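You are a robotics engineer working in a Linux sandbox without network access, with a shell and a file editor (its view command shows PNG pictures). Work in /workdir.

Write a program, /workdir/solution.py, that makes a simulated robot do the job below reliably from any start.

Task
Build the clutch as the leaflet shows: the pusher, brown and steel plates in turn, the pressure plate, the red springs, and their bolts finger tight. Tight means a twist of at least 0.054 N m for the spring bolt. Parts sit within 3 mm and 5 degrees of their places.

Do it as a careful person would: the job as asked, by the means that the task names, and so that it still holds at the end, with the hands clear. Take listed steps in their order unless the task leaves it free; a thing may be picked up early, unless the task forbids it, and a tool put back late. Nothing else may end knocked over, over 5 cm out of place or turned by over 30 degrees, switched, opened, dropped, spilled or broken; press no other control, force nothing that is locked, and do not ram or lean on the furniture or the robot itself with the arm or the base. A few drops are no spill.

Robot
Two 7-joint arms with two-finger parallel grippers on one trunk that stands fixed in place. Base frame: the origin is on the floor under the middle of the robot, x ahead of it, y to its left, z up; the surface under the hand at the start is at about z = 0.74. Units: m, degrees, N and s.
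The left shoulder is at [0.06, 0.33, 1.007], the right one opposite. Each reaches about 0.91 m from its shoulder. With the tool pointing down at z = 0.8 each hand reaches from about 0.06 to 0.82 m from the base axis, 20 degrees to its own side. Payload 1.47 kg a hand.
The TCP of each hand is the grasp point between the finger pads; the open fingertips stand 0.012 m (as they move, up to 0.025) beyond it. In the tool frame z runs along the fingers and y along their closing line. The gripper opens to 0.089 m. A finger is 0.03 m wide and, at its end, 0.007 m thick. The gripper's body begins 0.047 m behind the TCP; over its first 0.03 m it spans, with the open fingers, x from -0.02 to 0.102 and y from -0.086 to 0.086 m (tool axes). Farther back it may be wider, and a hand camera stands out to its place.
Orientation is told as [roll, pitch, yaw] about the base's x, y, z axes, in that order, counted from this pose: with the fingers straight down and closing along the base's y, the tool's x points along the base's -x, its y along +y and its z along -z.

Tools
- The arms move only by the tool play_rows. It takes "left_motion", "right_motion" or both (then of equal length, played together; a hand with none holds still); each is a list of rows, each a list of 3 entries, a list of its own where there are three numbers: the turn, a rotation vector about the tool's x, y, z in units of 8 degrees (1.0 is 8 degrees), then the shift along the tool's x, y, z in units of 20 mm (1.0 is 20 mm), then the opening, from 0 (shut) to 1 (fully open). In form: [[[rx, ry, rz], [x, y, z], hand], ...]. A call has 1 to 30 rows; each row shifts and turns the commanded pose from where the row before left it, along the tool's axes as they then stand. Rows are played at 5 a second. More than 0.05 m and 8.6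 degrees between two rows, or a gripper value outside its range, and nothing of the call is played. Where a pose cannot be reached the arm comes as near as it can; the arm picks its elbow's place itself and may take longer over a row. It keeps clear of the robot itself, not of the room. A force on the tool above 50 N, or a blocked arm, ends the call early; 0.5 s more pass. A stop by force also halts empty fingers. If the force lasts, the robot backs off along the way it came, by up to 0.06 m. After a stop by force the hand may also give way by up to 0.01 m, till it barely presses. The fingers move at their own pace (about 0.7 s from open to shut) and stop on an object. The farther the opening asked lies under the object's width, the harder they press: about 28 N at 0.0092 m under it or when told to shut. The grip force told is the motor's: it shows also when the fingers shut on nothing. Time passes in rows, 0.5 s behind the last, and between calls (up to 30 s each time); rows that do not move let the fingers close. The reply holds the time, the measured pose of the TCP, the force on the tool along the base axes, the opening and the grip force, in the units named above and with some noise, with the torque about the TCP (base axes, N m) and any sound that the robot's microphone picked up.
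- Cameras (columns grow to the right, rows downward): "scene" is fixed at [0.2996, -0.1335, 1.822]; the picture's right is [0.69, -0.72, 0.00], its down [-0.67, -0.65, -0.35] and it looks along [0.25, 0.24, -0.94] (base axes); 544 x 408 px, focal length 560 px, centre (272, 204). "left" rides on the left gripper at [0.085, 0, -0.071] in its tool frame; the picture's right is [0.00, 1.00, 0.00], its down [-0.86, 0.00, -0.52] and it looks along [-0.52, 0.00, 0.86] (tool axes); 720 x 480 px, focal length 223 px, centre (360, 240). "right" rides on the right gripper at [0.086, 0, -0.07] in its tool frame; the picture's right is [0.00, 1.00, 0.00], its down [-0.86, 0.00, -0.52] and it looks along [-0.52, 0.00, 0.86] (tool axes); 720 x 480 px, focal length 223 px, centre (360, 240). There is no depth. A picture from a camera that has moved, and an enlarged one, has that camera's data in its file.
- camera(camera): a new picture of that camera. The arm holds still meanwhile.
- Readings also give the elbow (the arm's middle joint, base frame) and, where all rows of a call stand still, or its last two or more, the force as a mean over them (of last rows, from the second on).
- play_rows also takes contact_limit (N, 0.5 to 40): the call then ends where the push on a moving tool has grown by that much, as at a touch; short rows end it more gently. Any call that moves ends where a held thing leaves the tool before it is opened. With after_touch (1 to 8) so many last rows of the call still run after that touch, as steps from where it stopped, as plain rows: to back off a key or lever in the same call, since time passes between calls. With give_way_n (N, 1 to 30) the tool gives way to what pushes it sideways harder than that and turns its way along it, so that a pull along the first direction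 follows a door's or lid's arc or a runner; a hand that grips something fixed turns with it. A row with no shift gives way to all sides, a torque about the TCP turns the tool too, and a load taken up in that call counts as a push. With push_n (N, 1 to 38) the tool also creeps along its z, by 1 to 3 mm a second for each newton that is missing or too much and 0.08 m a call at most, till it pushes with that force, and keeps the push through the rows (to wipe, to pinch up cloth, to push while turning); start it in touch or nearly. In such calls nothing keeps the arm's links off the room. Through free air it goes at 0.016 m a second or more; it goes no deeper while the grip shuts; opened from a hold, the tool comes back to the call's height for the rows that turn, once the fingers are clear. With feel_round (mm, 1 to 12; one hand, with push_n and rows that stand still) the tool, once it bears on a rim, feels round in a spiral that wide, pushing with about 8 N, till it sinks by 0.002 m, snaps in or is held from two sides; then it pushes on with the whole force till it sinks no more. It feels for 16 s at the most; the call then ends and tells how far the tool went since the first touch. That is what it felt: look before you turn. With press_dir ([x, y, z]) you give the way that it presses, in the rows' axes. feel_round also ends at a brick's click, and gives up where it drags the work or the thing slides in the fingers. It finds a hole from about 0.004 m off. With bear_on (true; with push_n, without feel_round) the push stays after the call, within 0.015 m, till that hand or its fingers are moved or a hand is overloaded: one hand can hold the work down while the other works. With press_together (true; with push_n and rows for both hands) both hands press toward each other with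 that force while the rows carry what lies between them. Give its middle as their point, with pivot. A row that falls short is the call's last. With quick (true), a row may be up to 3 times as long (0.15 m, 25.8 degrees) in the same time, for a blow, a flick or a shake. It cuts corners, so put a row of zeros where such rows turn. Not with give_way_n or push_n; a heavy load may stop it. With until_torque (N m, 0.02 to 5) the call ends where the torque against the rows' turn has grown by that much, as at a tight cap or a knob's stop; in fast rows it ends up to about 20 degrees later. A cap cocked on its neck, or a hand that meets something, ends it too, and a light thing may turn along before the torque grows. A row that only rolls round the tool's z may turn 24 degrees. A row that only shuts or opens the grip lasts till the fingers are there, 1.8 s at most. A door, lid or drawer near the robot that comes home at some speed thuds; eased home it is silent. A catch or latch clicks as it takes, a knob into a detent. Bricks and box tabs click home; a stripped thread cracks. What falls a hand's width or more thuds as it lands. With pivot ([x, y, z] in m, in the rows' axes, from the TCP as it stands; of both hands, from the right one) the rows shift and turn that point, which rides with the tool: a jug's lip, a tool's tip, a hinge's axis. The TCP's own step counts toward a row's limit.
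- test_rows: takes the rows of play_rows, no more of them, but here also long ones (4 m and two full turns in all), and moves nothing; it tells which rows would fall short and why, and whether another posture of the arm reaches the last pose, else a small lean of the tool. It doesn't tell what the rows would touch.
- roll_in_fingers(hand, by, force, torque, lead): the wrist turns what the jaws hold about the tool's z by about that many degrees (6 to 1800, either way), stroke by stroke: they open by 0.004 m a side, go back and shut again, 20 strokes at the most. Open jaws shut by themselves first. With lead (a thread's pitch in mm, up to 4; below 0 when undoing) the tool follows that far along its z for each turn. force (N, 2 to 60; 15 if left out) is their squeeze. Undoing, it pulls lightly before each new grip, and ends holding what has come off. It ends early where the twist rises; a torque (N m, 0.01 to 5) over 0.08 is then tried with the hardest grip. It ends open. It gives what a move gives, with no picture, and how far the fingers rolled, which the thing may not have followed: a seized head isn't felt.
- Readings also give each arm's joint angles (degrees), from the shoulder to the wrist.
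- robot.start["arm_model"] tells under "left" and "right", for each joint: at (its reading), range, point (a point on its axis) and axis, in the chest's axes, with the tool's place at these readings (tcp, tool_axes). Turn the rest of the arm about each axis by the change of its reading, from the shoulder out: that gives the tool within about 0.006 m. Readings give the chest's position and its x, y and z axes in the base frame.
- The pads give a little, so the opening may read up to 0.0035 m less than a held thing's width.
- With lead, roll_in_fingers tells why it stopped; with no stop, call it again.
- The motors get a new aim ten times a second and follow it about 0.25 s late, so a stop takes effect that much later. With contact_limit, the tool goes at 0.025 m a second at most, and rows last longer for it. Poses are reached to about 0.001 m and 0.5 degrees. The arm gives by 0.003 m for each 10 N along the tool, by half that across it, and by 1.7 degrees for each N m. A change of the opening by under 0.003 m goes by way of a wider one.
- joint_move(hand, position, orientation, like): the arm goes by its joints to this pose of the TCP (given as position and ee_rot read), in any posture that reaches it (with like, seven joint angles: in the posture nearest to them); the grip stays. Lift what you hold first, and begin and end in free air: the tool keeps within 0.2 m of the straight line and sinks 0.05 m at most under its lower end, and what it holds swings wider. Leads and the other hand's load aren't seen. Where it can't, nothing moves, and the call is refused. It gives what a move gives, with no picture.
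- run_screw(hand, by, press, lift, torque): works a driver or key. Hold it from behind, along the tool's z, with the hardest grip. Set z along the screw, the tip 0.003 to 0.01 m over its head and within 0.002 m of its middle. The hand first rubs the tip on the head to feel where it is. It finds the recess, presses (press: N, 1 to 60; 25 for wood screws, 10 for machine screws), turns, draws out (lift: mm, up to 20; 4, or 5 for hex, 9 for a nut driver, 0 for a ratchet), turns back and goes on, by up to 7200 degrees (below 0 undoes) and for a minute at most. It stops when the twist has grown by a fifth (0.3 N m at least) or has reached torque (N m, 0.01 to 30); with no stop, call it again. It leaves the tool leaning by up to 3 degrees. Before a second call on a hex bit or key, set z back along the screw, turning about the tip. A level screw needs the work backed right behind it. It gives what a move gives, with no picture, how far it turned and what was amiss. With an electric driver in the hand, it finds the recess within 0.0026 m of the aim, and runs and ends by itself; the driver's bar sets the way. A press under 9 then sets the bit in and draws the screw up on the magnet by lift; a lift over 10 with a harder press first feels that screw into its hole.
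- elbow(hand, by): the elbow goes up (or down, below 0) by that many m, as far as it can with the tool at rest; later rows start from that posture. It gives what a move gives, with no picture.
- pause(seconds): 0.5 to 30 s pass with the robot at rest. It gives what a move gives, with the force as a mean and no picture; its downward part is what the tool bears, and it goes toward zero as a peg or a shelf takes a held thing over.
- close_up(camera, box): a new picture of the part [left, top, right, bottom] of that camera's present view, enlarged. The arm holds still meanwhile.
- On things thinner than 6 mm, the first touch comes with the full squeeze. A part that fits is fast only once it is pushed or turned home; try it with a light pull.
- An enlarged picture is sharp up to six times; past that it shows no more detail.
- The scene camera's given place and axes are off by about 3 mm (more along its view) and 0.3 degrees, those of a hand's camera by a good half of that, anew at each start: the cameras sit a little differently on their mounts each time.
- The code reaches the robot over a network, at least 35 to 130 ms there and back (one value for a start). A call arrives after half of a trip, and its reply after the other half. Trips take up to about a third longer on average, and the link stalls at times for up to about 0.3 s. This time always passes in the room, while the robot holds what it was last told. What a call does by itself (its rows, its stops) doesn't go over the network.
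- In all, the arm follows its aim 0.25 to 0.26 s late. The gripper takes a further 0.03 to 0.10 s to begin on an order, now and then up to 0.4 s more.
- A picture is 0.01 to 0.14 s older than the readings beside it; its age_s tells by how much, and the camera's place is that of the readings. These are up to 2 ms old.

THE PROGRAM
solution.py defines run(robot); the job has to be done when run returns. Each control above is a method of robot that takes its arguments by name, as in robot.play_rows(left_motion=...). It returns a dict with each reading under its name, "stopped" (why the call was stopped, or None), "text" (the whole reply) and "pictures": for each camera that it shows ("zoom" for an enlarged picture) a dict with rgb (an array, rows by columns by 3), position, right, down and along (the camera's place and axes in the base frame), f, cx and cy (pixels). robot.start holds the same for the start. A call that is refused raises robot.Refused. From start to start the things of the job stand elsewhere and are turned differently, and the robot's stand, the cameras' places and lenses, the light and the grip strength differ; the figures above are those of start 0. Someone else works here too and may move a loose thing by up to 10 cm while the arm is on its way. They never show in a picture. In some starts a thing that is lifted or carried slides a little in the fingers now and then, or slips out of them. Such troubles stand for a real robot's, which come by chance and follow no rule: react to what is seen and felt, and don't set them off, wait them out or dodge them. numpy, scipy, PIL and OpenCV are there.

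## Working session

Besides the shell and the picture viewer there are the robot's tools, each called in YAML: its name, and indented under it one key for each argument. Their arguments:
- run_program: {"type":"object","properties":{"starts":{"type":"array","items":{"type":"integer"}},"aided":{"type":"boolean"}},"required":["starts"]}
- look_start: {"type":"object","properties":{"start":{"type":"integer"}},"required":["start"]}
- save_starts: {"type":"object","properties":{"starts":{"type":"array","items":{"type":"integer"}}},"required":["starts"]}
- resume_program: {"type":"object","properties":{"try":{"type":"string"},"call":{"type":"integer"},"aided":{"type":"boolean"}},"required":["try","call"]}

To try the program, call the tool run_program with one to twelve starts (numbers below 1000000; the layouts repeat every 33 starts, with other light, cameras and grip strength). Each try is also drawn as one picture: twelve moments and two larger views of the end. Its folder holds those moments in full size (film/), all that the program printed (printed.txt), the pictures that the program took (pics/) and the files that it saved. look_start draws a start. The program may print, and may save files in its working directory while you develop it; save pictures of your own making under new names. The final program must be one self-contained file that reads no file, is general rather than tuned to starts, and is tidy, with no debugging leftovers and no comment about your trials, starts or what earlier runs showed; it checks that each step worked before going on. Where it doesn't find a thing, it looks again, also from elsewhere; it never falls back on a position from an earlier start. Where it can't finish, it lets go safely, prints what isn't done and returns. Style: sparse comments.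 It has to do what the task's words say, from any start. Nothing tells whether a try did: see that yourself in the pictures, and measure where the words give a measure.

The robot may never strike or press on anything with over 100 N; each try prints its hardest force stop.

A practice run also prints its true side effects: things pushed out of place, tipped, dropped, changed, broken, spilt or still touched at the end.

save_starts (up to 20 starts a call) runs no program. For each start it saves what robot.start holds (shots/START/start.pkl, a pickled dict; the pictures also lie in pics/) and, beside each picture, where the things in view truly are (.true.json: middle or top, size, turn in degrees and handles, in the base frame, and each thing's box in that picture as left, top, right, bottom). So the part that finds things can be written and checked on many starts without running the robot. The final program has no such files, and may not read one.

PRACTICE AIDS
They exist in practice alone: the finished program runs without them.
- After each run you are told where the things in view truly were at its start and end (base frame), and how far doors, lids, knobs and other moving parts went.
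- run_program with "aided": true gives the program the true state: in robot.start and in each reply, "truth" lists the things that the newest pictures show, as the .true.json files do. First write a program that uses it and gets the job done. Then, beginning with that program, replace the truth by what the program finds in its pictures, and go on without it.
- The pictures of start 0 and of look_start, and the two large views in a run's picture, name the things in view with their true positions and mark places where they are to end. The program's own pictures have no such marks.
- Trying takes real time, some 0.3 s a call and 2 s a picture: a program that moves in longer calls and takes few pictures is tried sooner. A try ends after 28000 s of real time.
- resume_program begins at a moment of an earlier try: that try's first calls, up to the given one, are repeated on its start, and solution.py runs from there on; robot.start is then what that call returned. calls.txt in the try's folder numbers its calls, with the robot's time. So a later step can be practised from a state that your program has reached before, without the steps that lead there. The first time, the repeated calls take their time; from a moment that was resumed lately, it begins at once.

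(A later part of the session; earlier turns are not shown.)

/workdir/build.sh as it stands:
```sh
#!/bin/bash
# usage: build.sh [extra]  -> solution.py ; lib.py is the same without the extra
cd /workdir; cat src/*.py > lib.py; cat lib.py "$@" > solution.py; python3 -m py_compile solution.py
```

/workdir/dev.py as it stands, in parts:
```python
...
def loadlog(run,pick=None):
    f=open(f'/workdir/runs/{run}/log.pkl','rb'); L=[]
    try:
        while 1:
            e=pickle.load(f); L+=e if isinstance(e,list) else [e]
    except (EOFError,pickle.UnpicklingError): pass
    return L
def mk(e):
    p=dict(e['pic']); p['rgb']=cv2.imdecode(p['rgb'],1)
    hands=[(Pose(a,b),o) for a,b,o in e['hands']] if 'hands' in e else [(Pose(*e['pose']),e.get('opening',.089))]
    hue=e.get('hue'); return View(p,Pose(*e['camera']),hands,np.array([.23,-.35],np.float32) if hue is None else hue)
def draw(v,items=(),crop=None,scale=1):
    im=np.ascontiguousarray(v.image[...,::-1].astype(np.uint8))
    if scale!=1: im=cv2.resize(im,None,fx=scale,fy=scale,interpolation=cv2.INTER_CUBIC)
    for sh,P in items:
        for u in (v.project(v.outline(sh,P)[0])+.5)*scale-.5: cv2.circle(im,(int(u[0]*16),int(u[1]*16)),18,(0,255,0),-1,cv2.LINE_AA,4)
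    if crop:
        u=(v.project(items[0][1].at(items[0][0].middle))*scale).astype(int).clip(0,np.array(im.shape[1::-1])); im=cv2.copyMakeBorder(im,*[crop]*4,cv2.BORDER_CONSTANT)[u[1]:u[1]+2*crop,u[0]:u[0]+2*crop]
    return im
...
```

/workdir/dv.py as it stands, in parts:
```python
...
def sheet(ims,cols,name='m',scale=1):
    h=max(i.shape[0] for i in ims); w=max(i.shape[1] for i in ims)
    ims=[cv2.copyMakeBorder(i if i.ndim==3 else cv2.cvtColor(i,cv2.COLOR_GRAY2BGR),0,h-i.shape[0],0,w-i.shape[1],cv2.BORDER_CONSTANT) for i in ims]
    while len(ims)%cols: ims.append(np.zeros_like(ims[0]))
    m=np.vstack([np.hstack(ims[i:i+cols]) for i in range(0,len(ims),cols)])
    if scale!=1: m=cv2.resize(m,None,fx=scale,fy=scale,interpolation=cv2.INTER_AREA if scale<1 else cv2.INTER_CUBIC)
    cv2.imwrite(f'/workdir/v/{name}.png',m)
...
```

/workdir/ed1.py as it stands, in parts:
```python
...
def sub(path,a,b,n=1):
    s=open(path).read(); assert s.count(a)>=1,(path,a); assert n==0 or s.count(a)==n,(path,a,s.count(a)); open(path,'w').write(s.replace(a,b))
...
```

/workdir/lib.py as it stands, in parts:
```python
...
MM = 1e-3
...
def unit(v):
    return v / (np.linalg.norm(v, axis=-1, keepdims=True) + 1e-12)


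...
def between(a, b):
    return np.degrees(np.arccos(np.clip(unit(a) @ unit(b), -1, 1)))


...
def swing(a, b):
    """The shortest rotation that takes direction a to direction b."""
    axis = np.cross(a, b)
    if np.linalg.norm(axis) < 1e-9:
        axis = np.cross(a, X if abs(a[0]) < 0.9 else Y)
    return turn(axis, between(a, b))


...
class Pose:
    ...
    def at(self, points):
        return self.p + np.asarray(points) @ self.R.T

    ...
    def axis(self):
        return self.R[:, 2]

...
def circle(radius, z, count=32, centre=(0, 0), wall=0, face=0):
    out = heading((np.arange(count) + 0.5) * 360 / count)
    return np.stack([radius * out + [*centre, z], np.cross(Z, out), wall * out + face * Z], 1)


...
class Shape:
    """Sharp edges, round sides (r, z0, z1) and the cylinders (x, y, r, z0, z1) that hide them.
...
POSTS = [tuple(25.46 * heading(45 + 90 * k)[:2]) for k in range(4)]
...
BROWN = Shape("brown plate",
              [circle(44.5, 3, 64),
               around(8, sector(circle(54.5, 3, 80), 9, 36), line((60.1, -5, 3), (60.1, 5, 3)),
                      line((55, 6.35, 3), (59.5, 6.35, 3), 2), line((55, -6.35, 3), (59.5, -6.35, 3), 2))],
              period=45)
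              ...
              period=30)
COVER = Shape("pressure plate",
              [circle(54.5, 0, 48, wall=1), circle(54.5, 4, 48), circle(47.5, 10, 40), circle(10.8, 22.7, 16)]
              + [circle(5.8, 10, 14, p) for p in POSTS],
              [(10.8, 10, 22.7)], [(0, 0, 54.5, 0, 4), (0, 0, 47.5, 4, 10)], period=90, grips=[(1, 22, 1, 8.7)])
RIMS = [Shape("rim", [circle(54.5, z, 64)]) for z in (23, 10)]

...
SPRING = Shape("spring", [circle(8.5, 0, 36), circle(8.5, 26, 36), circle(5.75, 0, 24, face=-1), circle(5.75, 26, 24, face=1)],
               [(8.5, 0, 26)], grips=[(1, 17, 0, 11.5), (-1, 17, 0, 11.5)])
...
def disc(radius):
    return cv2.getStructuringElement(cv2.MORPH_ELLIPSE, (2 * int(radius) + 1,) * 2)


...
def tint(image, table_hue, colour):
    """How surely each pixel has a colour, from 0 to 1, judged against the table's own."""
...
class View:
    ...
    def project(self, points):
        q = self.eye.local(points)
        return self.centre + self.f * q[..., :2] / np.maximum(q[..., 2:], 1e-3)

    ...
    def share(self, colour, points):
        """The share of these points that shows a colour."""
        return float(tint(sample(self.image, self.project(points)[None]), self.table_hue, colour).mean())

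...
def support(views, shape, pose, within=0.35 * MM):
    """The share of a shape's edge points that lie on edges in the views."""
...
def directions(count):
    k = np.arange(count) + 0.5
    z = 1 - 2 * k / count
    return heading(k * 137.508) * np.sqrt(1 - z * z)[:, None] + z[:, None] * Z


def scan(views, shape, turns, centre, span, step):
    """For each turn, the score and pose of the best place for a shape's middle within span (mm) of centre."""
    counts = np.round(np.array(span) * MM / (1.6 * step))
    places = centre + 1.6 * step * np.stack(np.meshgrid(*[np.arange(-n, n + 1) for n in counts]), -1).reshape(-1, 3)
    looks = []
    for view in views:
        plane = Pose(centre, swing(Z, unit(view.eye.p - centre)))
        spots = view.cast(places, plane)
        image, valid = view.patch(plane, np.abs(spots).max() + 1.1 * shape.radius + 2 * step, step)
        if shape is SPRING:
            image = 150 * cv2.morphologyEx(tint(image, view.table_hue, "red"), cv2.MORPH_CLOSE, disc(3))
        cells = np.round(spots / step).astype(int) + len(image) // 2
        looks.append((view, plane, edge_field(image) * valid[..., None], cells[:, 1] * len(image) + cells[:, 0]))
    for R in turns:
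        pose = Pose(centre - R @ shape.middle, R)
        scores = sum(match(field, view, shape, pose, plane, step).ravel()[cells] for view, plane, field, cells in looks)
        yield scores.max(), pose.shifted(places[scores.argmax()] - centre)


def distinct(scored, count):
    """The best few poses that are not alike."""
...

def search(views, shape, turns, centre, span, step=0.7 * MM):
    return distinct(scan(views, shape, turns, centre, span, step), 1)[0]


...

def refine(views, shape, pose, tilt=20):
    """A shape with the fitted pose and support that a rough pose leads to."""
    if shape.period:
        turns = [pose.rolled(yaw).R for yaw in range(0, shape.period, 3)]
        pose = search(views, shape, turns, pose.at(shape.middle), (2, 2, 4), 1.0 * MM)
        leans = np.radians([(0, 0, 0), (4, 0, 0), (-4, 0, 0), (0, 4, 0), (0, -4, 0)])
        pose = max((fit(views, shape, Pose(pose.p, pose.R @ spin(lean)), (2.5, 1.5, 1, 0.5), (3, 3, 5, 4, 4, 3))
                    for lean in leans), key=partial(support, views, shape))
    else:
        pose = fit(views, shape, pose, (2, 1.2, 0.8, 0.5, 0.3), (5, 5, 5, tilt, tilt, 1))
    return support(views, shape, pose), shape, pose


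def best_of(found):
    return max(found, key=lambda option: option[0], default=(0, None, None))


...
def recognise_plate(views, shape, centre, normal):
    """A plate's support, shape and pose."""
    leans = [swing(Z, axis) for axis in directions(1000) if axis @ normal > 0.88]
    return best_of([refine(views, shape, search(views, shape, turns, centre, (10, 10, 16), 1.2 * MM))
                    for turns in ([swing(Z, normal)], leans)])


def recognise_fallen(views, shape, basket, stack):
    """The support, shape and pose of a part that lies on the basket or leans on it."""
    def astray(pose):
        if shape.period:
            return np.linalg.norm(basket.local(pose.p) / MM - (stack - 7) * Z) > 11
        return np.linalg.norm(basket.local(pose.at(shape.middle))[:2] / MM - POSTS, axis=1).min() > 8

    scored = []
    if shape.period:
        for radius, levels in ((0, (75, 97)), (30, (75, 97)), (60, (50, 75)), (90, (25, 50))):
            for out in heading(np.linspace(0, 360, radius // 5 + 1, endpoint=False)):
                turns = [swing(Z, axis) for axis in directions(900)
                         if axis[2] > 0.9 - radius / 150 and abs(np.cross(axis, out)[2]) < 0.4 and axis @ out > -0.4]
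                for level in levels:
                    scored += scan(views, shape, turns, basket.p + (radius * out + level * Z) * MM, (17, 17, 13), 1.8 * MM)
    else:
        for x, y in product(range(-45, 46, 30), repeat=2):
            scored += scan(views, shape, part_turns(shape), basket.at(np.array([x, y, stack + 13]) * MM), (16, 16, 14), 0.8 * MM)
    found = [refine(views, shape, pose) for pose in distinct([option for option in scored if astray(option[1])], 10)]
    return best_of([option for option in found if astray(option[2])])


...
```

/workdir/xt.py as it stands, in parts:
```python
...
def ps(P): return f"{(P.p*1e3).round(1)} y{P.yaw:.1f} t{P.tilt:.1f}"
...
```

run_program:
  starts: [300,305,310,315,320,325,330]
  aided: true

```text
start 300: the program ran to its end; ended at 289 s after 170 calls; force stops 0; side effects: none; picture: runs/032_start300/film.png
truly, at the start (base frame, m): clutch basket middle [0.471, 0.016, 0.788], turned 91.0 degrees; friction plate middle [0.504, 0.325, 0.761], turned -89.0 degrees; friction plate middle [0.507, 0.185, 0.761], turned -80.0 degrees; friction plate middle [0.644, 0.328, 0.761], turned -103.0 degrees; friction plate middle [0.647, 0.188, 0.761], turned -84.0 degrees; steel plate middle [0.485, -0.179, 0.761], turned -81.0 degrees; steel plate middle [0.489, -0.319, 0.761], turned -92.0 degrees; steel plate middle [0.625, -0.175, 0.761], turned -76.0 degrees; pressure plate middle [0.629, -0.315, 0.771], turned -78.0 degrees; clutch pusher middle [0.591, -0.072, 0.751], turned 126.0 degrees; clutch spring middle [0.62, 0.058, 0.753], turned -51.0 degrees; clutch spring middle [0.584, -0.026, 0.753], turned -68.0 degrees; clutch spring middle [0.759, 0.225, 0.753], turned -27.0 degrees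; clutch spring middle [0.859, -0.269, 0.753], turned -53.0 degrees; spring bolt middle [0.582, 0.079, 0.752], turned 161.0 degrees; spring bolt middle [0.598, -0.01, 0.752], turned 147.0 degrees
truly, at the end (base frame, m): clutch basket middle [0.471, 0.016, 0.788], turned 91.0 degrees; friction plate middle [0.504, 0.325, 0.761], turned -89.0 degrees; friction plate middle [0.419, 0.072, 0.783], turned -51.0 degrees; friction plate middle [0.644, 0.328, 0.761], turned -103.0 degrees; friction plate middle [0.486, -0.069, 0.787], turned -128.0 degrees; steel plate middle [0.485, -0.179, 0.761], turned -81.0 degrees; steel plate middle [0.489, -0.319, 0.761], turned -92.0 degrees; steel plate middle [0.625, -0.175, 0.761], turned -76.0 degrees; pressure plate middle [0.505, 0.107, 0.789], turned -87.0 degrees; clutch pusher middle [0.591, -0.072, 0.751], turned 126.0 degrees; clutch spring middle [0.62, 0.058, 0.753], turned -51.0 degrees; clutch spring middle [0.584, -0.026, 0.753], turned -68.0 degrees; clutch spring middle [0.759, 0.225, 0.753], turned -27.0 degrees; clutch spring middle [0.859, -0.269, 0.753], turned -53.0 degrees; spring bolt middle [0.582, 0.079, 0.752], turned 161.0 degrees; spring bolt middle [0.598, -0.01, 0.752], turned 147.0 degrees

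start 305: the program ran to its end; ended at 295 s after 168 calls; force stops 0; side effects: none; picture: runs/032_start305/film.png
truly, at the start (base frame, m): clutch basket middle [0.528, 0.01, 0.788], turned -90.0 degrees; friction plate middle [0.49, 0.367, 0.761], turned -88.0 degrees; friction plate middle [0.496, 0.228, 0.761], turned -79.0 degrees; friction plate middle [0.63, 0.374, 0.761], turned -102.0 degrees; friction plate middle [0.636, 0.234, 0.761], turned -83.0 degrees; steel plate middle [0.498, -0.191, 0.761], turned -79.0 degrees; steel plate middle [0.506, -0.331, 0.761], turned -90.0 degrees; steel plate middle [0.637, -0.183, 0.761], turned -74.0 degrees; pressure plate middle [0.646, -0.322, 0.771], turned -76.0 degrees; clutch pusher middle [0.678, 0.093, 0.758], turned -61.0 degrees; clutch spring middle [0.417, 0.002, 0.753], turned -136.0 degrees; clutch spring middle [0.623, -0.079, 0.753], turned -71.0 degrees; clutch spring middle [0.404, 0.069, 0.753], turned -144.0 degrees; clutch spring middle [0.69, -0.058, 0.761], turned 3.0 degrees; spring bolt middle [0.684, 0.001, 0.76], turned 58.0 degrees; spring bolt middle [0.637, -0.017, 0.76], turned -132.0 degrees
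truly, at the end (base frame, m): clutch basket middle [0.528, 0.01, 0.788], turned -90.0 degrees; friction plate middle [0.49, 0.367, 0.761], turned -88.0 degrees; friction plate middle [0.482, 0.003, 0.803], turned -75.0 degrees; friction plate middle [0.63, 0.374, 0.761], turned -102.0 degrees; friction plate middle [0.59, 0.01, 0.785], turned -107.0 degrees; steel plate middle [0.498, -0.191, 0.761], turned -79.0 degrees; steel plate middle [0.506, -0.331, 0.761], turned -90.0 degrees; steel plate middle [0.637, -0.183, 0.761], turned -74.0 degrees; pressure plate middle [0.51, 0.094, 0.788], turned -55.0 degrees; clutch pusher middle [0.678, 0.093, 0.758], turned -61.0 degrees; clutch spring middle [0.417, 0.002, 0.753], turned -136.0 degrees; clutch spring middle [0.623, -0.079, 0.753], turned -71.0 degrees; clutch spring middle [0.404, 0.069, 0.753], turned -144.0 degrees; clutch spring middle [0.69, -0.058, 0.761], turned 3.0 degrees; spring bolt middle [0.684, 0.001, 0.76], turned 58.0 degrees; spring bolt middle [0.637, -0.017, 0.76], turned -132.0 degrees

start 310: the program ran to its end; ended at 261 s after 158 calls; force stops 0; side effects: none; picture: runs/032_start310/film.png
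truly, at the start (base frame, m): clutch basket middle [0.507, 0.012, 0.788], turned -169.0 degrees; friction plate middle [0.454, 0.37, 0.761], turned -78.0 degrees; friction plate middle [0.483, 0.233, 0.761], turned -69.0 degrees; friction plate middle [0.591, 0.4, 0.761], turned -92.0 degrees; friction plate middle [0.62, 0.263, 0.761], turned -73.0 degrees; steel plate middle [0.541, -0.172, 0.761], turned -87.0 degrees; steel plate middle [0.533, -0.312, 0.761], turned -98.0 degrees; steel plate middle [0.681, -0.181, 0.761], turned -82.0 degrees; pressure plate middle [0.672, -0.321, 0.771], turned -84.0 degrees; clutch pusher middle [0.684, -0.069, 0.758], turned 76.0 degrees; clutch spring middle [0.635, 0.059, 0.761], turned 149.0 degrees; clutch spring middle [0.753, -0.034, 0.753], turned -69.0 degrees; clutch spring middle [0.617, -0.027, 0.748], turned -91.0 degrees; clutch spring middle [0.322, -0.018, 0.753], turned 139.0 degrees; spring bolt middle [0.758, 0.037, 0.752], turned 17.0 degrees; spring bolt middle [0.735, 0.088, 0.764], turned 165.0 degrees
truly, at the end (base frame, m): clutch basket middle [0.507, 0.012, 0.788], turned -169.0 degrees; friction plate middle [0.454, 0.37, 0.761], turned -78.0 degrees; friction plate middle [0.479, -0.059, 0.784], turned -53.0 degrees; friction plate middle [0.591, 0.4, 0.761], turned -92.0 degrees; friction plate middle [0.546, 0.053, 0.802], turned -69.0 degrees; steel plate middle [0.541, -0.172, 0.761], turned -87.0 degrees; steel plate middle [0.533, -0.312, 0.761], turned -98.0 degrees; steel plate middle [0.681, -0.181, 0.761], turned -82.0 degrees; pressure plate middle [0.414, 0.029, 0.784], turned -106.0 degrees; clutch pusher middle [0.684, -0.069, 0.758], turned 76.0 degrees; clutch spring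 middle [0.635, 0.059, 0.761], turned 149.0 degrees; clutch spring middle [0.753, -0.034, 0.753], turned -69.0 degrees; clutch spring middle [0.617, -0.027, 0.748], turned -91.0 degrees; clutch spring middle [0.322, -0.018, 0.753], turned 139.0 degrees; spring bolt middle [0.758, 0.037, 0.752], turned 17.0 degrees; spring bolt middle [0.735, 0.088, 0.764], turned 165.0 degrees
the basket is not in sight

start 315: the program ran to its end; ended at 222 s after 137 calls; force stops 0; side effects: none; picture: runs/032_start315/film.png
truly, at the start (base frame, m): clutch basket middle [0.528, 0.06, 0.788], turned -90.0 degrees; friction plate middle [0.436, 0.418, 0.761], turned -97.0 degrees; friction plate middle [0.419, 0.279, 0.761], turned -88.0 degrees; friction plate middle [0.575, 0.401, 0.761], turned -111.0 degrees; friction plate middle [0.557, 0.262, 0.761], turned -92.0 degrees; steel plate middle [0.547, -0.14, 0.761], turned -83.0 degrees; steel plate middle [0.548, -0.28, 0.761], turned -94.0 degrees; steel plate middle [0.687, -0.139, 0.761], turned -78.0 degrees; pressure plate middle [0.688, -0.279, 0.771], turned -80.0 degrees; clutch pusher middle [0.432, -0.025, 0.751], turned -81.0 degrees; clutch spring middle [0.678, -0.022, 0.761], turned -31.0 degrees; clutch spring middle [0.797, 0.269, 0.753], turned -103.0 degrees; clutch spring middle [0.623, 0.079, 0.753], turned 109.0 degrees; clutch spring middle [0.754, 0.033, 0.753], turned -177.0 degrees; spring bolt middle [0.423, 0.146, 0.752], turned -22.0 degrees; spring bolt middle [0.628, 0.128, 0.752], turned 122.0 degrees
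truly, at the end (base frame, m): clutch basket middle [0.528, 0.06, 0.788], turned -90.0 degrees; friction plate middle [0.436, 0.418, 0.761], turned -97.0 degrees; friction plate middle [0.57, 0.067, 0.804], turned -86.0 degrees; friction plate middle [0.575, 0.401, 0.761], turned -111.0 degrees; friction plate middle [0.485, 0.024, 0.79], turned -81.0 degrees; steel plate middle [0.547, -0.14, 0.761], turned -83.0 degrees; steel plate middle [0.548, -0.28, 0.761], turned -94.0 degrees; steel plate middle [0.687, -0.139, 0.761], turned -78.0 degrees; pressure plate middle [0.688, -0.278, 0.771], turned -80.0 degrees; clutch pusher middle [0.432, -0.025, 0.751], turned -81.0 degrees; clutch spring middle [0.678, -0.022, 0.761], turned -31.0 degrees; clutch spring middle [0.797, 0.269, 0.753], turned -103.0 degrees; clutch spring middle [0.623, 0.079, 0.753], turned 109.0 degrees; clutch spring middle [0.754, 0.033, 0.753], turned -177.0 degrees; spring bolt middle [0.423, 0.146, 0.752], turned -22.0 degrees; spring bolt middle [0.628, 0.128, 0.752], turned 122.0 degrees
the pressure plate left the right hand

start 320: the program ran to its end; ended at 283 s after 168 calls; force stops 0; side effects: none; picture: runs/032_start320/film.png
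truly, at the start (base frame, m): clutch basket middle [0.534, 0.066, 0.788], turned -88.0 degrees; friction plate middle [0.498, 0.445, 0.761], turned -105.0 degrees; friction plate middle [0.461, 0.31, 0.761], turned -96.0 degrees; friction plate middle [0.633, 0.408, 0.761], turned -119.0 degrees; friction plate middle [0.596, 0.273, 0.761], turned -100.0 degrees; steel plate middle [0.487, -0.139, 0.761], turned -80.0 degrees; steel plate middle [0.494, -0.278, 0.761], turned -91.0 degrees; steel plate middle [0.627, -0.131, 0.761], turned -75.0 degrees; pressure plate middle [0.634, -0.271, 0.771], turned -77.0 degrees; clutch pusher middle [0.758, 0.218, 0.751], turned 33.0 degrees; clutch spring middle [0.74, 0.266, 0.753], turned -89.0 degrees; clutch spring middle [0.692, -0.034, 0.753], turned -84.0 degrees; clutch spring middle [0.751, -0.023, 0.753], turned 144.0 degrees; clutch spring middle [0.426, 0.067, 0.753], turned 66.0 degrees; spring bolt middle [0.638, 0.141, 0.76], turned 160.0 degrees; spring bolt middle [0.745, 0.122, 0.752], turned -47.0 degrees
truly, at the end (base frame, m): clutch basket middle [0.534, 0.066, 0.788], turned -88.0 degrees; friction plate middle [0.498, 0.445, 0.761], turned -105.0 degrees; friction plate middle [0.596, 0.087, 0.79], turned -88.0 degrees; friction plate middle [0.633, 0.408, 0.761], turned -119.0 degrees; friction plate middle [0.516, 0.047, 0.815], turned -55.0 degrees; steel plate middle [0.487, -0.139, 0.761], turned -80.0 degrees; steel plate middle [0.494, -0.278, 0.761], turned -91.0 degrees; steel plate middle [0.627, -0.131, 0.761], turned -75.0 degrees; pressure plate middle [0.451, 0.024, 0.786], turned -20.0 degrees; clutch pusher middle [0.758, 0.218, 0.751], turned 33.0 degrees; clutch spring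 middle [0.74, 0.266, 0.753], turned -89.0 degrees; clutch spring middle [0.692, -0.034, 0.753], turned -84.0 degrees; clutch spring middle [0.751, -0.023, 0.753], turned 144.0 degrees; clutch spring middle [0.403, 0.082, 0.753], turned 40.0 degrees; spring bolt middle [0.638, 0.141, 0.76], turned 160.0 degrees; spring bolt middle [0.745, 0.122, 0.752], turned -47.0 degrees

start 325: the program ran to its end; ended at 305 s after 173 calls; force stops 0; side effects: none; picture: runs/032_start325/film.png
truly, at the start (base frame, m): clutch basket middle [0.514, 0.055, 0.788], turned -86.0 degrees; friction plate middle [0.439, 0.421, 0.761], turned -102.0 degrees; friction plate middle [0.41, 0.284, 0.761], turned -93.0 degrees; friction plate middle [0.576, 0.393, 0.761], turned -116.0 degrees; friction plate middle [0.547, 0.256, 0.761], turned -97.0 degrees; steel plate middle [0.528, -0.135, 0.761], turned -86.0 degrees; steel plate middle [0.521, -0.275, 0.761], turned -97.0 degrees; steel plate middle [0.668, -0.142, 0.761], turned -81.0 degrees; pressure plate middle [0.661, -0.282, 0.771], turned -83.0 degrees; clutch pusher middle [0.596, 0.048, 0.75], turned -72.0 degrees; clutch spring middle [0.684, 0.004, 0.761], turned 32.0 degrees; clutch spring middle [0.663, 0.082, 0.761], turned 91.0 degrees; clutch spring middle [0.644, -0.015, 0.761], turned 50.0 degrees; clutch spring middle [0.752, 0.157, 0.753], turned 26.0 degrees; spring bolt middle [0.752, -0.028, 0.752], turned 34.0 degrees; spring bolt middle [0.622, 0.148, 0.752], turned -116.0 degrees
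truly, at the end (base frame, m): clutch basket middle [0.514, 0.055, 0.788], turned -86.0 degrees; friction plate middle [0.439, 0.421, 0.761], turned -102.0 degrees; friction plate middle [0.534, 0.035, 0.817], turned -100.0 degrees; friction plate middle [0.576, 0.393, 0.761], turned -116.0 degrees; friction plate middle [0.448, 0.05, 0.781], turned -128.0 degrees; steel plate middle [0.528, -0.135, 0.761], turned -86.0 degrees; steel plate middle [0.521, -0.275, 0.761], turned -97.0 degrees; steel plate middle [0.668, -0.142, 0.761], turned -81.0 degrees; pressure plate middle [0.502, 0.072, 0.847], turned -82.0 degrees; clutch pusher middle [0.596, 0.048, 0.75], turned -72.0 degrees; clutch spring middle [0.684, 0.004, 0.761], turned 32.0 degrees; clutch spring middle [0.663, 0.082, 0.761], turned 91.0 degrees; clutch spring middle [0.644, -0.015, 0.761], turned 50.0 degrees; clutch spring middle [0.752, 0.157, 0.753], turned 26.0 degrees; spring bolt middle [0.752, -0.028, 0.752], turned 34.0 degrees; spring bolt middle [0.622, 0.148, 0.752], turned -116.0 degrees

start 330: the program ran to its end; ended at 279 s after 169 calls; force stops 0; side effects: none; picture: runs/032_start330/film.png
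truly, at the start (base frame, m): clutch basket middle [0.465, 0.119, 0.788], turned 180.0 degrees; friction plate middle [0.421, 0.454, 0.761], turned -69.0 degrees; friction plate middle [0.472, 0.324, 0.761], turned -60.0 degrees; friction plate middle [0.552, 0.505, 0.761], turned -83.0 degrees; friction plate middle [0.603, 0.374, 0.761], turned -64.0 degrees; steel plate middle [0.504, -0.086, 0.761], turned -81.0 degrees; steel plate middle [0.51, -0.226, 0.761], turned -92.0 degrees; steel plate middle [0.644, -0.08, 0.761], turned -76.0 degrees; pressure plate middle [0.65, -0.22, 0.771], turned -78.0 degrees; clutch pusher middle [0.758, 0.352, 0.751], turned -86.0 degrees; clutch spring middle [0.582, 0.091, 0.753], turned 64.0 degrees; clutch spring middle [0.676, 0.036, 0.761], turned 126.0 degrees; clutch spring middle [0.757, -0.027, 0.753], turned 117.0 degrees; clutch spring middle [0.585, 0.038, 0.753], turned 5.0 degrees; spring bolt middle [0.702, 0.071, 0.758], turned -115.0 degrees; spring bolt middle [0.698, 0.18, 0.76], turned -160.0 degrees
truly, at the end (base frame, m): clutch basket middle [0.465, 0.119, 0.788], turned 180.0 degrees; friction plate middle [0.421, 0.454, 0.761], turned -69.0 degrees; friction plate middle [0.358, 0.09, 0.776], turned -74.0 degrees; friction plate middle [0.552, 0.505, 0.761], turned -83.0 degrees; friction plate middle [0.541, 0.086, 0.782], turned -89.0 degrees; steel plate middle [0.504, -0.086, 0.761], turned -81.0 degrees; steel plate middle [0.51, -0.226, 0.761], turned -92.0 degrees; steel plate middle [0.644, -0.08, 0.761], turned -76.0 degrees; pressure plate middle [0.419, 0.196, 0.786], turned -120.0 degrees; clutch pusher middle [0.758, 0.352, 0.751], turned -86.0 degrees; clutch spring middle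 [0.592, 0.086, 0.753], turned 46.0 degrees; clutch spring middle [0.676, 0.036, 0.761], turned 126.0 degrees; clutch spring middle [0.757, -0.027, 0.753], turned 117.0 degrees; clutch spring middle [0.585, 0.038, 0.753], turned 5.0 degrees; spring bolt middle [0.702, 0.071, 0.758], turned -115.0 degrees; spring bolt middle [0.698, 0.18, 0.76], turned -160.0 degrees
```

```bash
cd /workdir; cat > f1.py <<'E'
from dev import *
import sys
def cases(k):
    for s in (300,305,310,315,320,325,330):
        L=loadlog(f'032_start{s}'); st=[e for e in L if e['tag']=='state']
        if len(st)<=k: continue
        B=Pose(*st[k]['basket']); V=[mk(e) for e in L if e['tag']==f'fallen{k}']
        T=[t for t in st[k]['truth'] if ('pressure' if k==2 else 'friction') in t['name'] and np.linalg.norm(np.array(t['centre'])[:2]-B.p[:2])<.125]
        yield s,B,V,T
if __name__=='__main__':
    ims=[]
    for s,B,V,T in cases(0):
        print(s,[(t['centre'],t.get('tilt')) for t in T])
        if s in (300,305,320,330):
            for v in V:
                im=draw(v); m=(tint(v.image,v.table_hue,'brown')*255).astype('u1')
                u=v.project(B.at(.058*Z)).astype(int).clip([170,170],[550,310])
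                ims+=[x[u[1]-170:u[1]+170,u[0]-170:u[0]+170] for x in (im,m)]
    sheet(ims,6,scale=.75)
E
python3 f1.py
```

```text
300 [([0.434, 0.099, 0.781], 36)]
305 [([0.482, 0.01, 0.803], 36)]
310 [([0.487, -0.06, 0.786], 48)]
315 [([0.485, 0.025, 0.79], 38)]
320 [([0.515, 0.046, 0.815], 26)]
325 [([0.448, 0.05, 0.781], 41)]
330 [([0.387, 0.106, 0.783], 44)]
```

View /workdir/v/m.png

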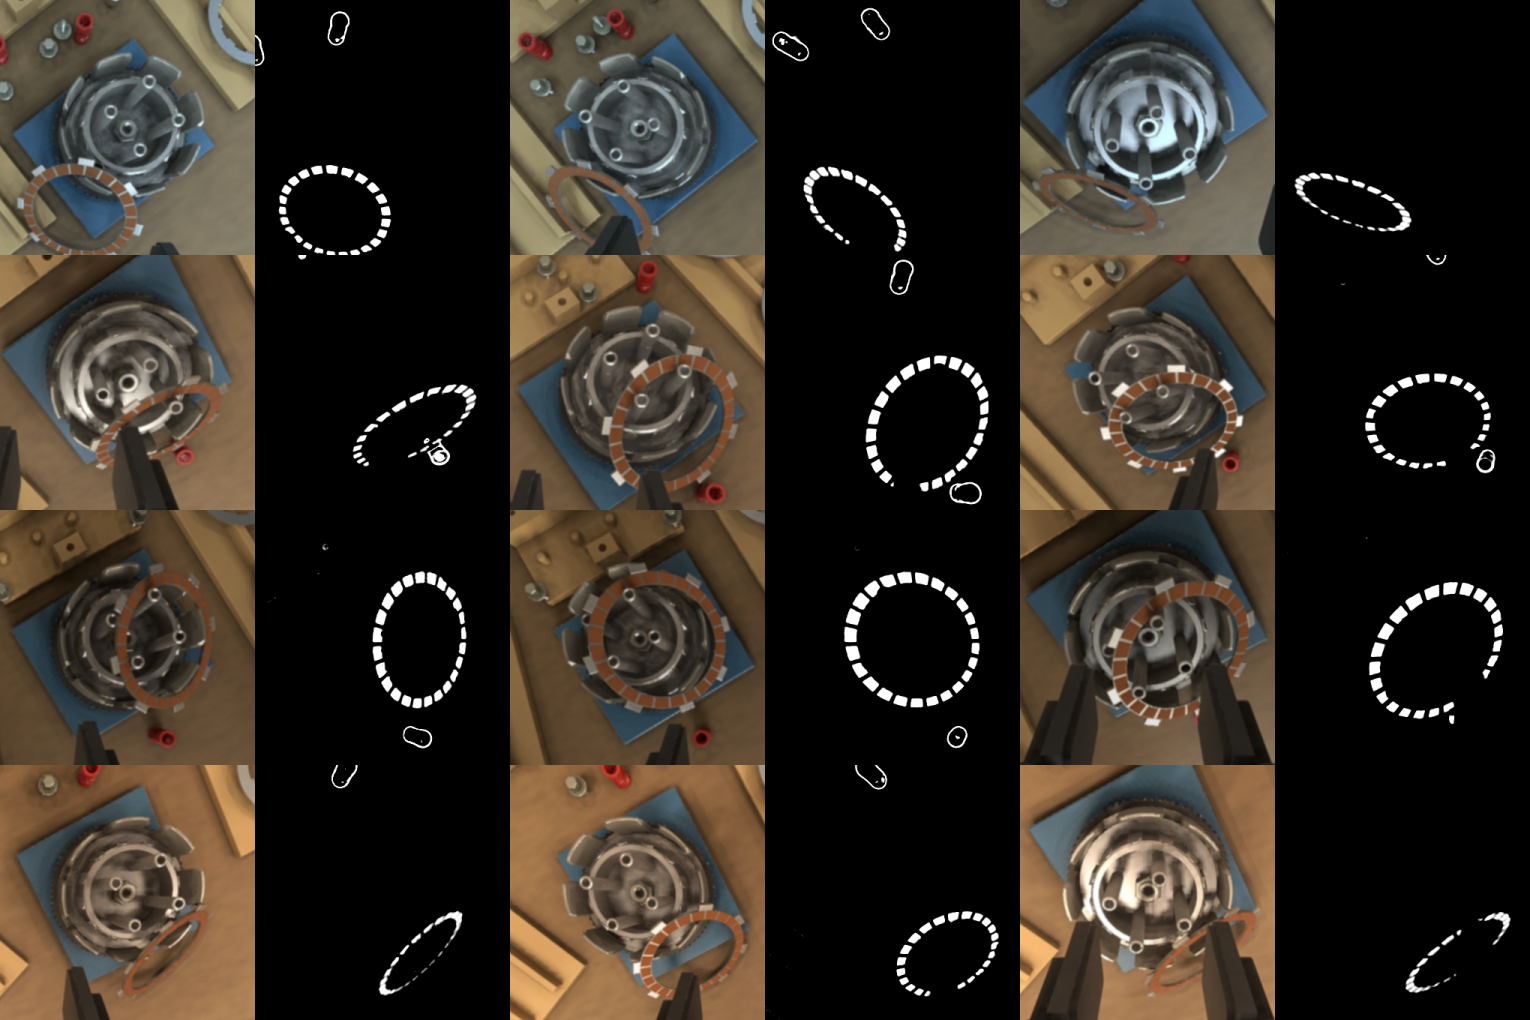

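```bash
cd /workdir && cat > e.py <<'E'
from ed1 import *
between('src/b_shapes.py','COVER = Shape(','RIMS','''COVER = Shape("pressure plate",
              [circle(54.5, 0, 48), circle(54.5, 4, 48), circle(47.5, 10, 40), circle(10.8, 22.7, 16)]
              + [circle(5.8, z, 14, p) for p in POSTS for z in (0, 10)],
              [(10.8, 10, 22.7)], [(0, 0, 54.5, 0, 4), (0, 0, 47.5, 4, 10)], period=90, grips=[(1, 22, 1, 8.7)])
''')
sub('src/c_vision.py','''        if shape is SPRING:
            image = 150 * cv2.morphologyEx(tint(image, view.table_hue, "red"), cv2.MORPH_CLOSE, disc(3))
''','''        if colour:
            image = 150 * cv2.morphologyEx(tint(image, view.table_hue, colour), cv2.MORPH_CLOSE, disc(2.2 * MM / step))
''')
sub('src/c_vision.py','''def scan(views, shape, turns, centre, span, step):
    """For each turn, the score and pose of the best place for a shape's middle within span (mm) of centre."""
''','''def scan(views, shape, turns, centre, span, step, by_colour=True):
    """For each turn, the score and pose of the best place for a shape's middle within span (mm) of centre."""
    colour = by_colour and {SPRING: "red", BROWN: "brown"}.get(shape)
''')
sub('src/c_vision.py','''def search(views, shape, turns, centre, span, step=0.7 * MM):
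    return distinct(scan(views, shape, turns, centre, span, step), 1)[0]
''','''def search(views, shape, turns, centre, span, step=0.7 * MM, by_colour=True):
    return distinct(scan(views, shape, turns, centre, span, step, by_colour), 1)[0]
''')
sub('src/c_vision.py','(2, 2, 4), 1.0 * MM)','(2, 2, 4), 1.0 * MM, by_colour=False)')
sub('src/c_vision.py','''def refine(views, shape, pose, tilt=20):''','''def plate_turns(shape, normals):
    """Turns that lay a plate across these normals, the pressure plate either way up."""
    return [swing(Z, side * normal) for normal in normals for side in ((1, -1) if shape is COVER else (1,))]


def refine(views, shape, pose, tilt=20):''')
between('src/c_vision.py','    leans = [swing(Z, axis) for axis in directions(1000)','def recognise_fallen','''    leans = [axis for axis in directions(1000) if axis @ normal > 0.88]
    guesses = [pose for normals in ([normal], leans)
               for pose in distinct(scan(views, shape, plate_turns(shape, normals), centre, (10, 10, 16), 1.2 * MM), 2)]
    return best_of([refine(views, shape, pose) for pose in guesses])


''')
sub('src/c_vision.py','''                turns = [swing(Z, axis) for axis in directions(900)
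                         if axis[2] > 0.9 - radius / 150 and abs(np.cross(axis, out)[2]) < 0.4 and axis @ out > -0.4]
''','''                turns = plate_turns(shape, [axis for axis in directions(700) if axis[2] > 0.9 - radius / 150
                                            and abs(np.cross(axis, out)[2]) < 0.4 and axis @ out > radius / 90 - 0.6])
''')
sub('src/c_vision.py','((0, (75, 97)), (30, (75, 97)), (60, (50, 75)), (90, (25, 50)))','((0, (75, 100)), (30, (75, 100)), (60, (45, 70)), (90, (25, 50)))')
E
python3 e.py && ./build.sh xt.py && cat > f2.py <<'E'
from f1 import *
import lib
cv2.setNumThreads(1)
k=int(sys.argv[1]); shape=COVER if k==2 else BROWN
for s,B,V,T in cases(k):
    found=[]; bo=lib.best_of
    def b(f): found.extend(f); return bo(f)
    lib.best_of=b; t0=time.time(); a,_,P=recognise_fallen(V,shape,B,43.5); lib.best_of=bo
    print(s,[(t['centre'],t.get('tilt')) for t in T],round(time.time()-t0))
    for a,_,P in sorted(found,key=lambda o:-o[0])[:4]:
        sh=np.mean([v.share('brown',P.at(circle(49.5,3,90)[:,0]*MM)) for v in V])
        print(f'     {a:.2f} share {sh:.2f}',(P.at(shape.middle)*1e3).round(),round(P.tilt),flush=True)
E
export OMP_NUM_THREADS=1 OPENBLAS_NUM_THREADS=1; (timeout 560 python3 f2.py 0 > v/f0.txt 2>&1 &  timeout 560 python3 f2.py 2 > v/f2.txt 2>&1; wait); cat v/f0.txt v/f2.txt
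```

```text
300 [([0.434, 0.099, 0.781], 36)] 28
     0.64 share 0.72 [434.  99. 783.] 36
     0.24 share 0.09 [484. 126. 779.] 60
     0.21 share 0.24 [436.  86. 767.] 67
     0.21 share 0.13 [445. 116. 799.] 61
305 [([0.482, 0.01, 0.803], 36)] 26
     0.64 share 0.63 [481.  10. 805.] 35
     0.25 share 0.17 [488.  15. 774.] 62
     0.22 share 0.08 [437.  13. 778.] 73
     0.20 share 0.30 [476.   9. 816.] 32
310 [([0.487, -0.06, 0.786], 48)] 27
     0.38 share 0.64 [487. -60. 787.] 47
     0.18 share 0.26 [485. -66. 762.] 53
     0.18 share 0.08 [499. -58. 804.] 46
     0.17 share 0.20 [479. -75. 773.] 67
315 [([0.485, 0.025, 0.79], 38)] 27
     0.58 share 0.72 [484.  25. 792.] 38
     0.18 share 0.12 [459.  12. 795.] 72
     0.18 share 0.17 [468.  29. 773.] 31
     0.17 share 0.17 [481.  14. 762.] 29
320 [([0.515, 0.046, 0.815], 26)] 28
     0.55 share 0.73 [515.  46. 816.] 25
     0.22 share 0.37 [510.  49. 811.] 32
     0.22 share 0.37 [516.  51. 816.] 15
     0.22 share 0.12 [455.  38. 779.] 61
325 [([0.448, 0.05, 0.781], 41)] 28
     0.63 share 0.61 [448.  50. 782.] 41
     0.23 share 0.28 [438.  48. 759.] 43
     0.19 share 0.09 [415.  48. 775.] 62
     0.18 share 0.09 [423.  52. 771.] 70
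330 [([0.387, 0.106, 0.783], 44)] 28
     0.64 share 0.68 [387. 105. 784.] 44
     0.32 share 0.24 [384. 108. 750.] 62
     0.31 share 0.16 [404.  84. 774.] 62
     0.29 share 0.18 [402. 122. 791.] 62
300 [([0.505, 0.107, 0.789], 37)] 49
     0.67 share 0.00 [505. 107. 788.] 37
     0.28 share 0.00 [505. 101. 780.] 146
     0.26 share 0.00 [502. 102. 782.] 138
     0.24 share 0.06 [502.  83. 765.] 119
305 [([0.51, 0.094, 0.788], 51)] 49
     0.60 share 0.00 [510.  94. 787.] 51
     0.33 share 0.01 [518.  79. 822.] 128
     0.31 share 0.00 [511.  83. 772.] 132
     0.31 share 0.01 [558. -78. 782.] 127
310 [([0.414, 0.029, 0.784], 44)] 51
     0.64 share 0.00 [414.  29. 784.] 44
     0.42 share 0.00 [423.  29. 773.] 134
     0.26 share 0.14 [527. -79. 779.] 111
     0.26 share 0.06 [531. -86. 798.] 69
320 [([0.451, 0.024, 0.786], 47)] 51
     0.65 share 0.00 [451.  24. 786.] 47
     0.31 share 0.00 [461.  32. 779.] 132
     0.30 share 0.00 [545. -29. 778.] 129
     0.30 share 0.00 [508. -30. 778.] 129
325 [([0.502, 0.072, 0.847], 1)] 52
     0.69 share 0.00 [502.  72. 847.] 1
     0.44 share 0.00 [502.  72. 832.] 176
     0.42 share 0.00 [504.  73. 832.] 174
     0.30 share 0.02 [502.  67. 829.] 159
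330 [([0.419, 0.196, 0.786], 47)] 51
     0.30 share 0.00 [414. 193. 763.] 61
     0.29 share 0.00 [476. 217. 780.] 122
     0.27 share 0.00 [416. 182. 753.] 121
     0.26 share 0.00 [476. 220. 798.] 58
```

```bash
cd /workdir && cat > f3.py <<'E'
from f1 import *
ims=[]
for k,want,shape in ((2,330,COVER),(0,310,BROWN)):
  for s,B,V,T in cases(k):
    if s==want:
        c=np.array(T[0]['centre']); out=unit((c-B.p)*[1,1,0]); t=np.radians(T[0]['tilt'])
        a,_,P=recognise_plate(V,shape,c,out*np.sin(t)+Z*np.cos(t)); print(a,ps(P),P.axis.round(2),out.round(2),[round(support([v],shape,P),2) for v in V])
        ims+=[draw(v,[(shape,P)],250,2) for v in V]
sheet(ims,3)
E
python3 f3.py
```

```text
0.6134660269212503 [423.3 188.  778.9] yaw 60.1 tilt 47.7 [-0.31  0.67  0.67] [-0.51  0.86  0.  ] [0.66, 0.6, 0.56]
0.4806640225328938 [487.7 -58.2 785.3] yaw 10.5 tilt 48.2 [-0.15 -0.73  0.67] [-0.27 -0.96  0.  ] [0.43, 0.56, 0.45]
```

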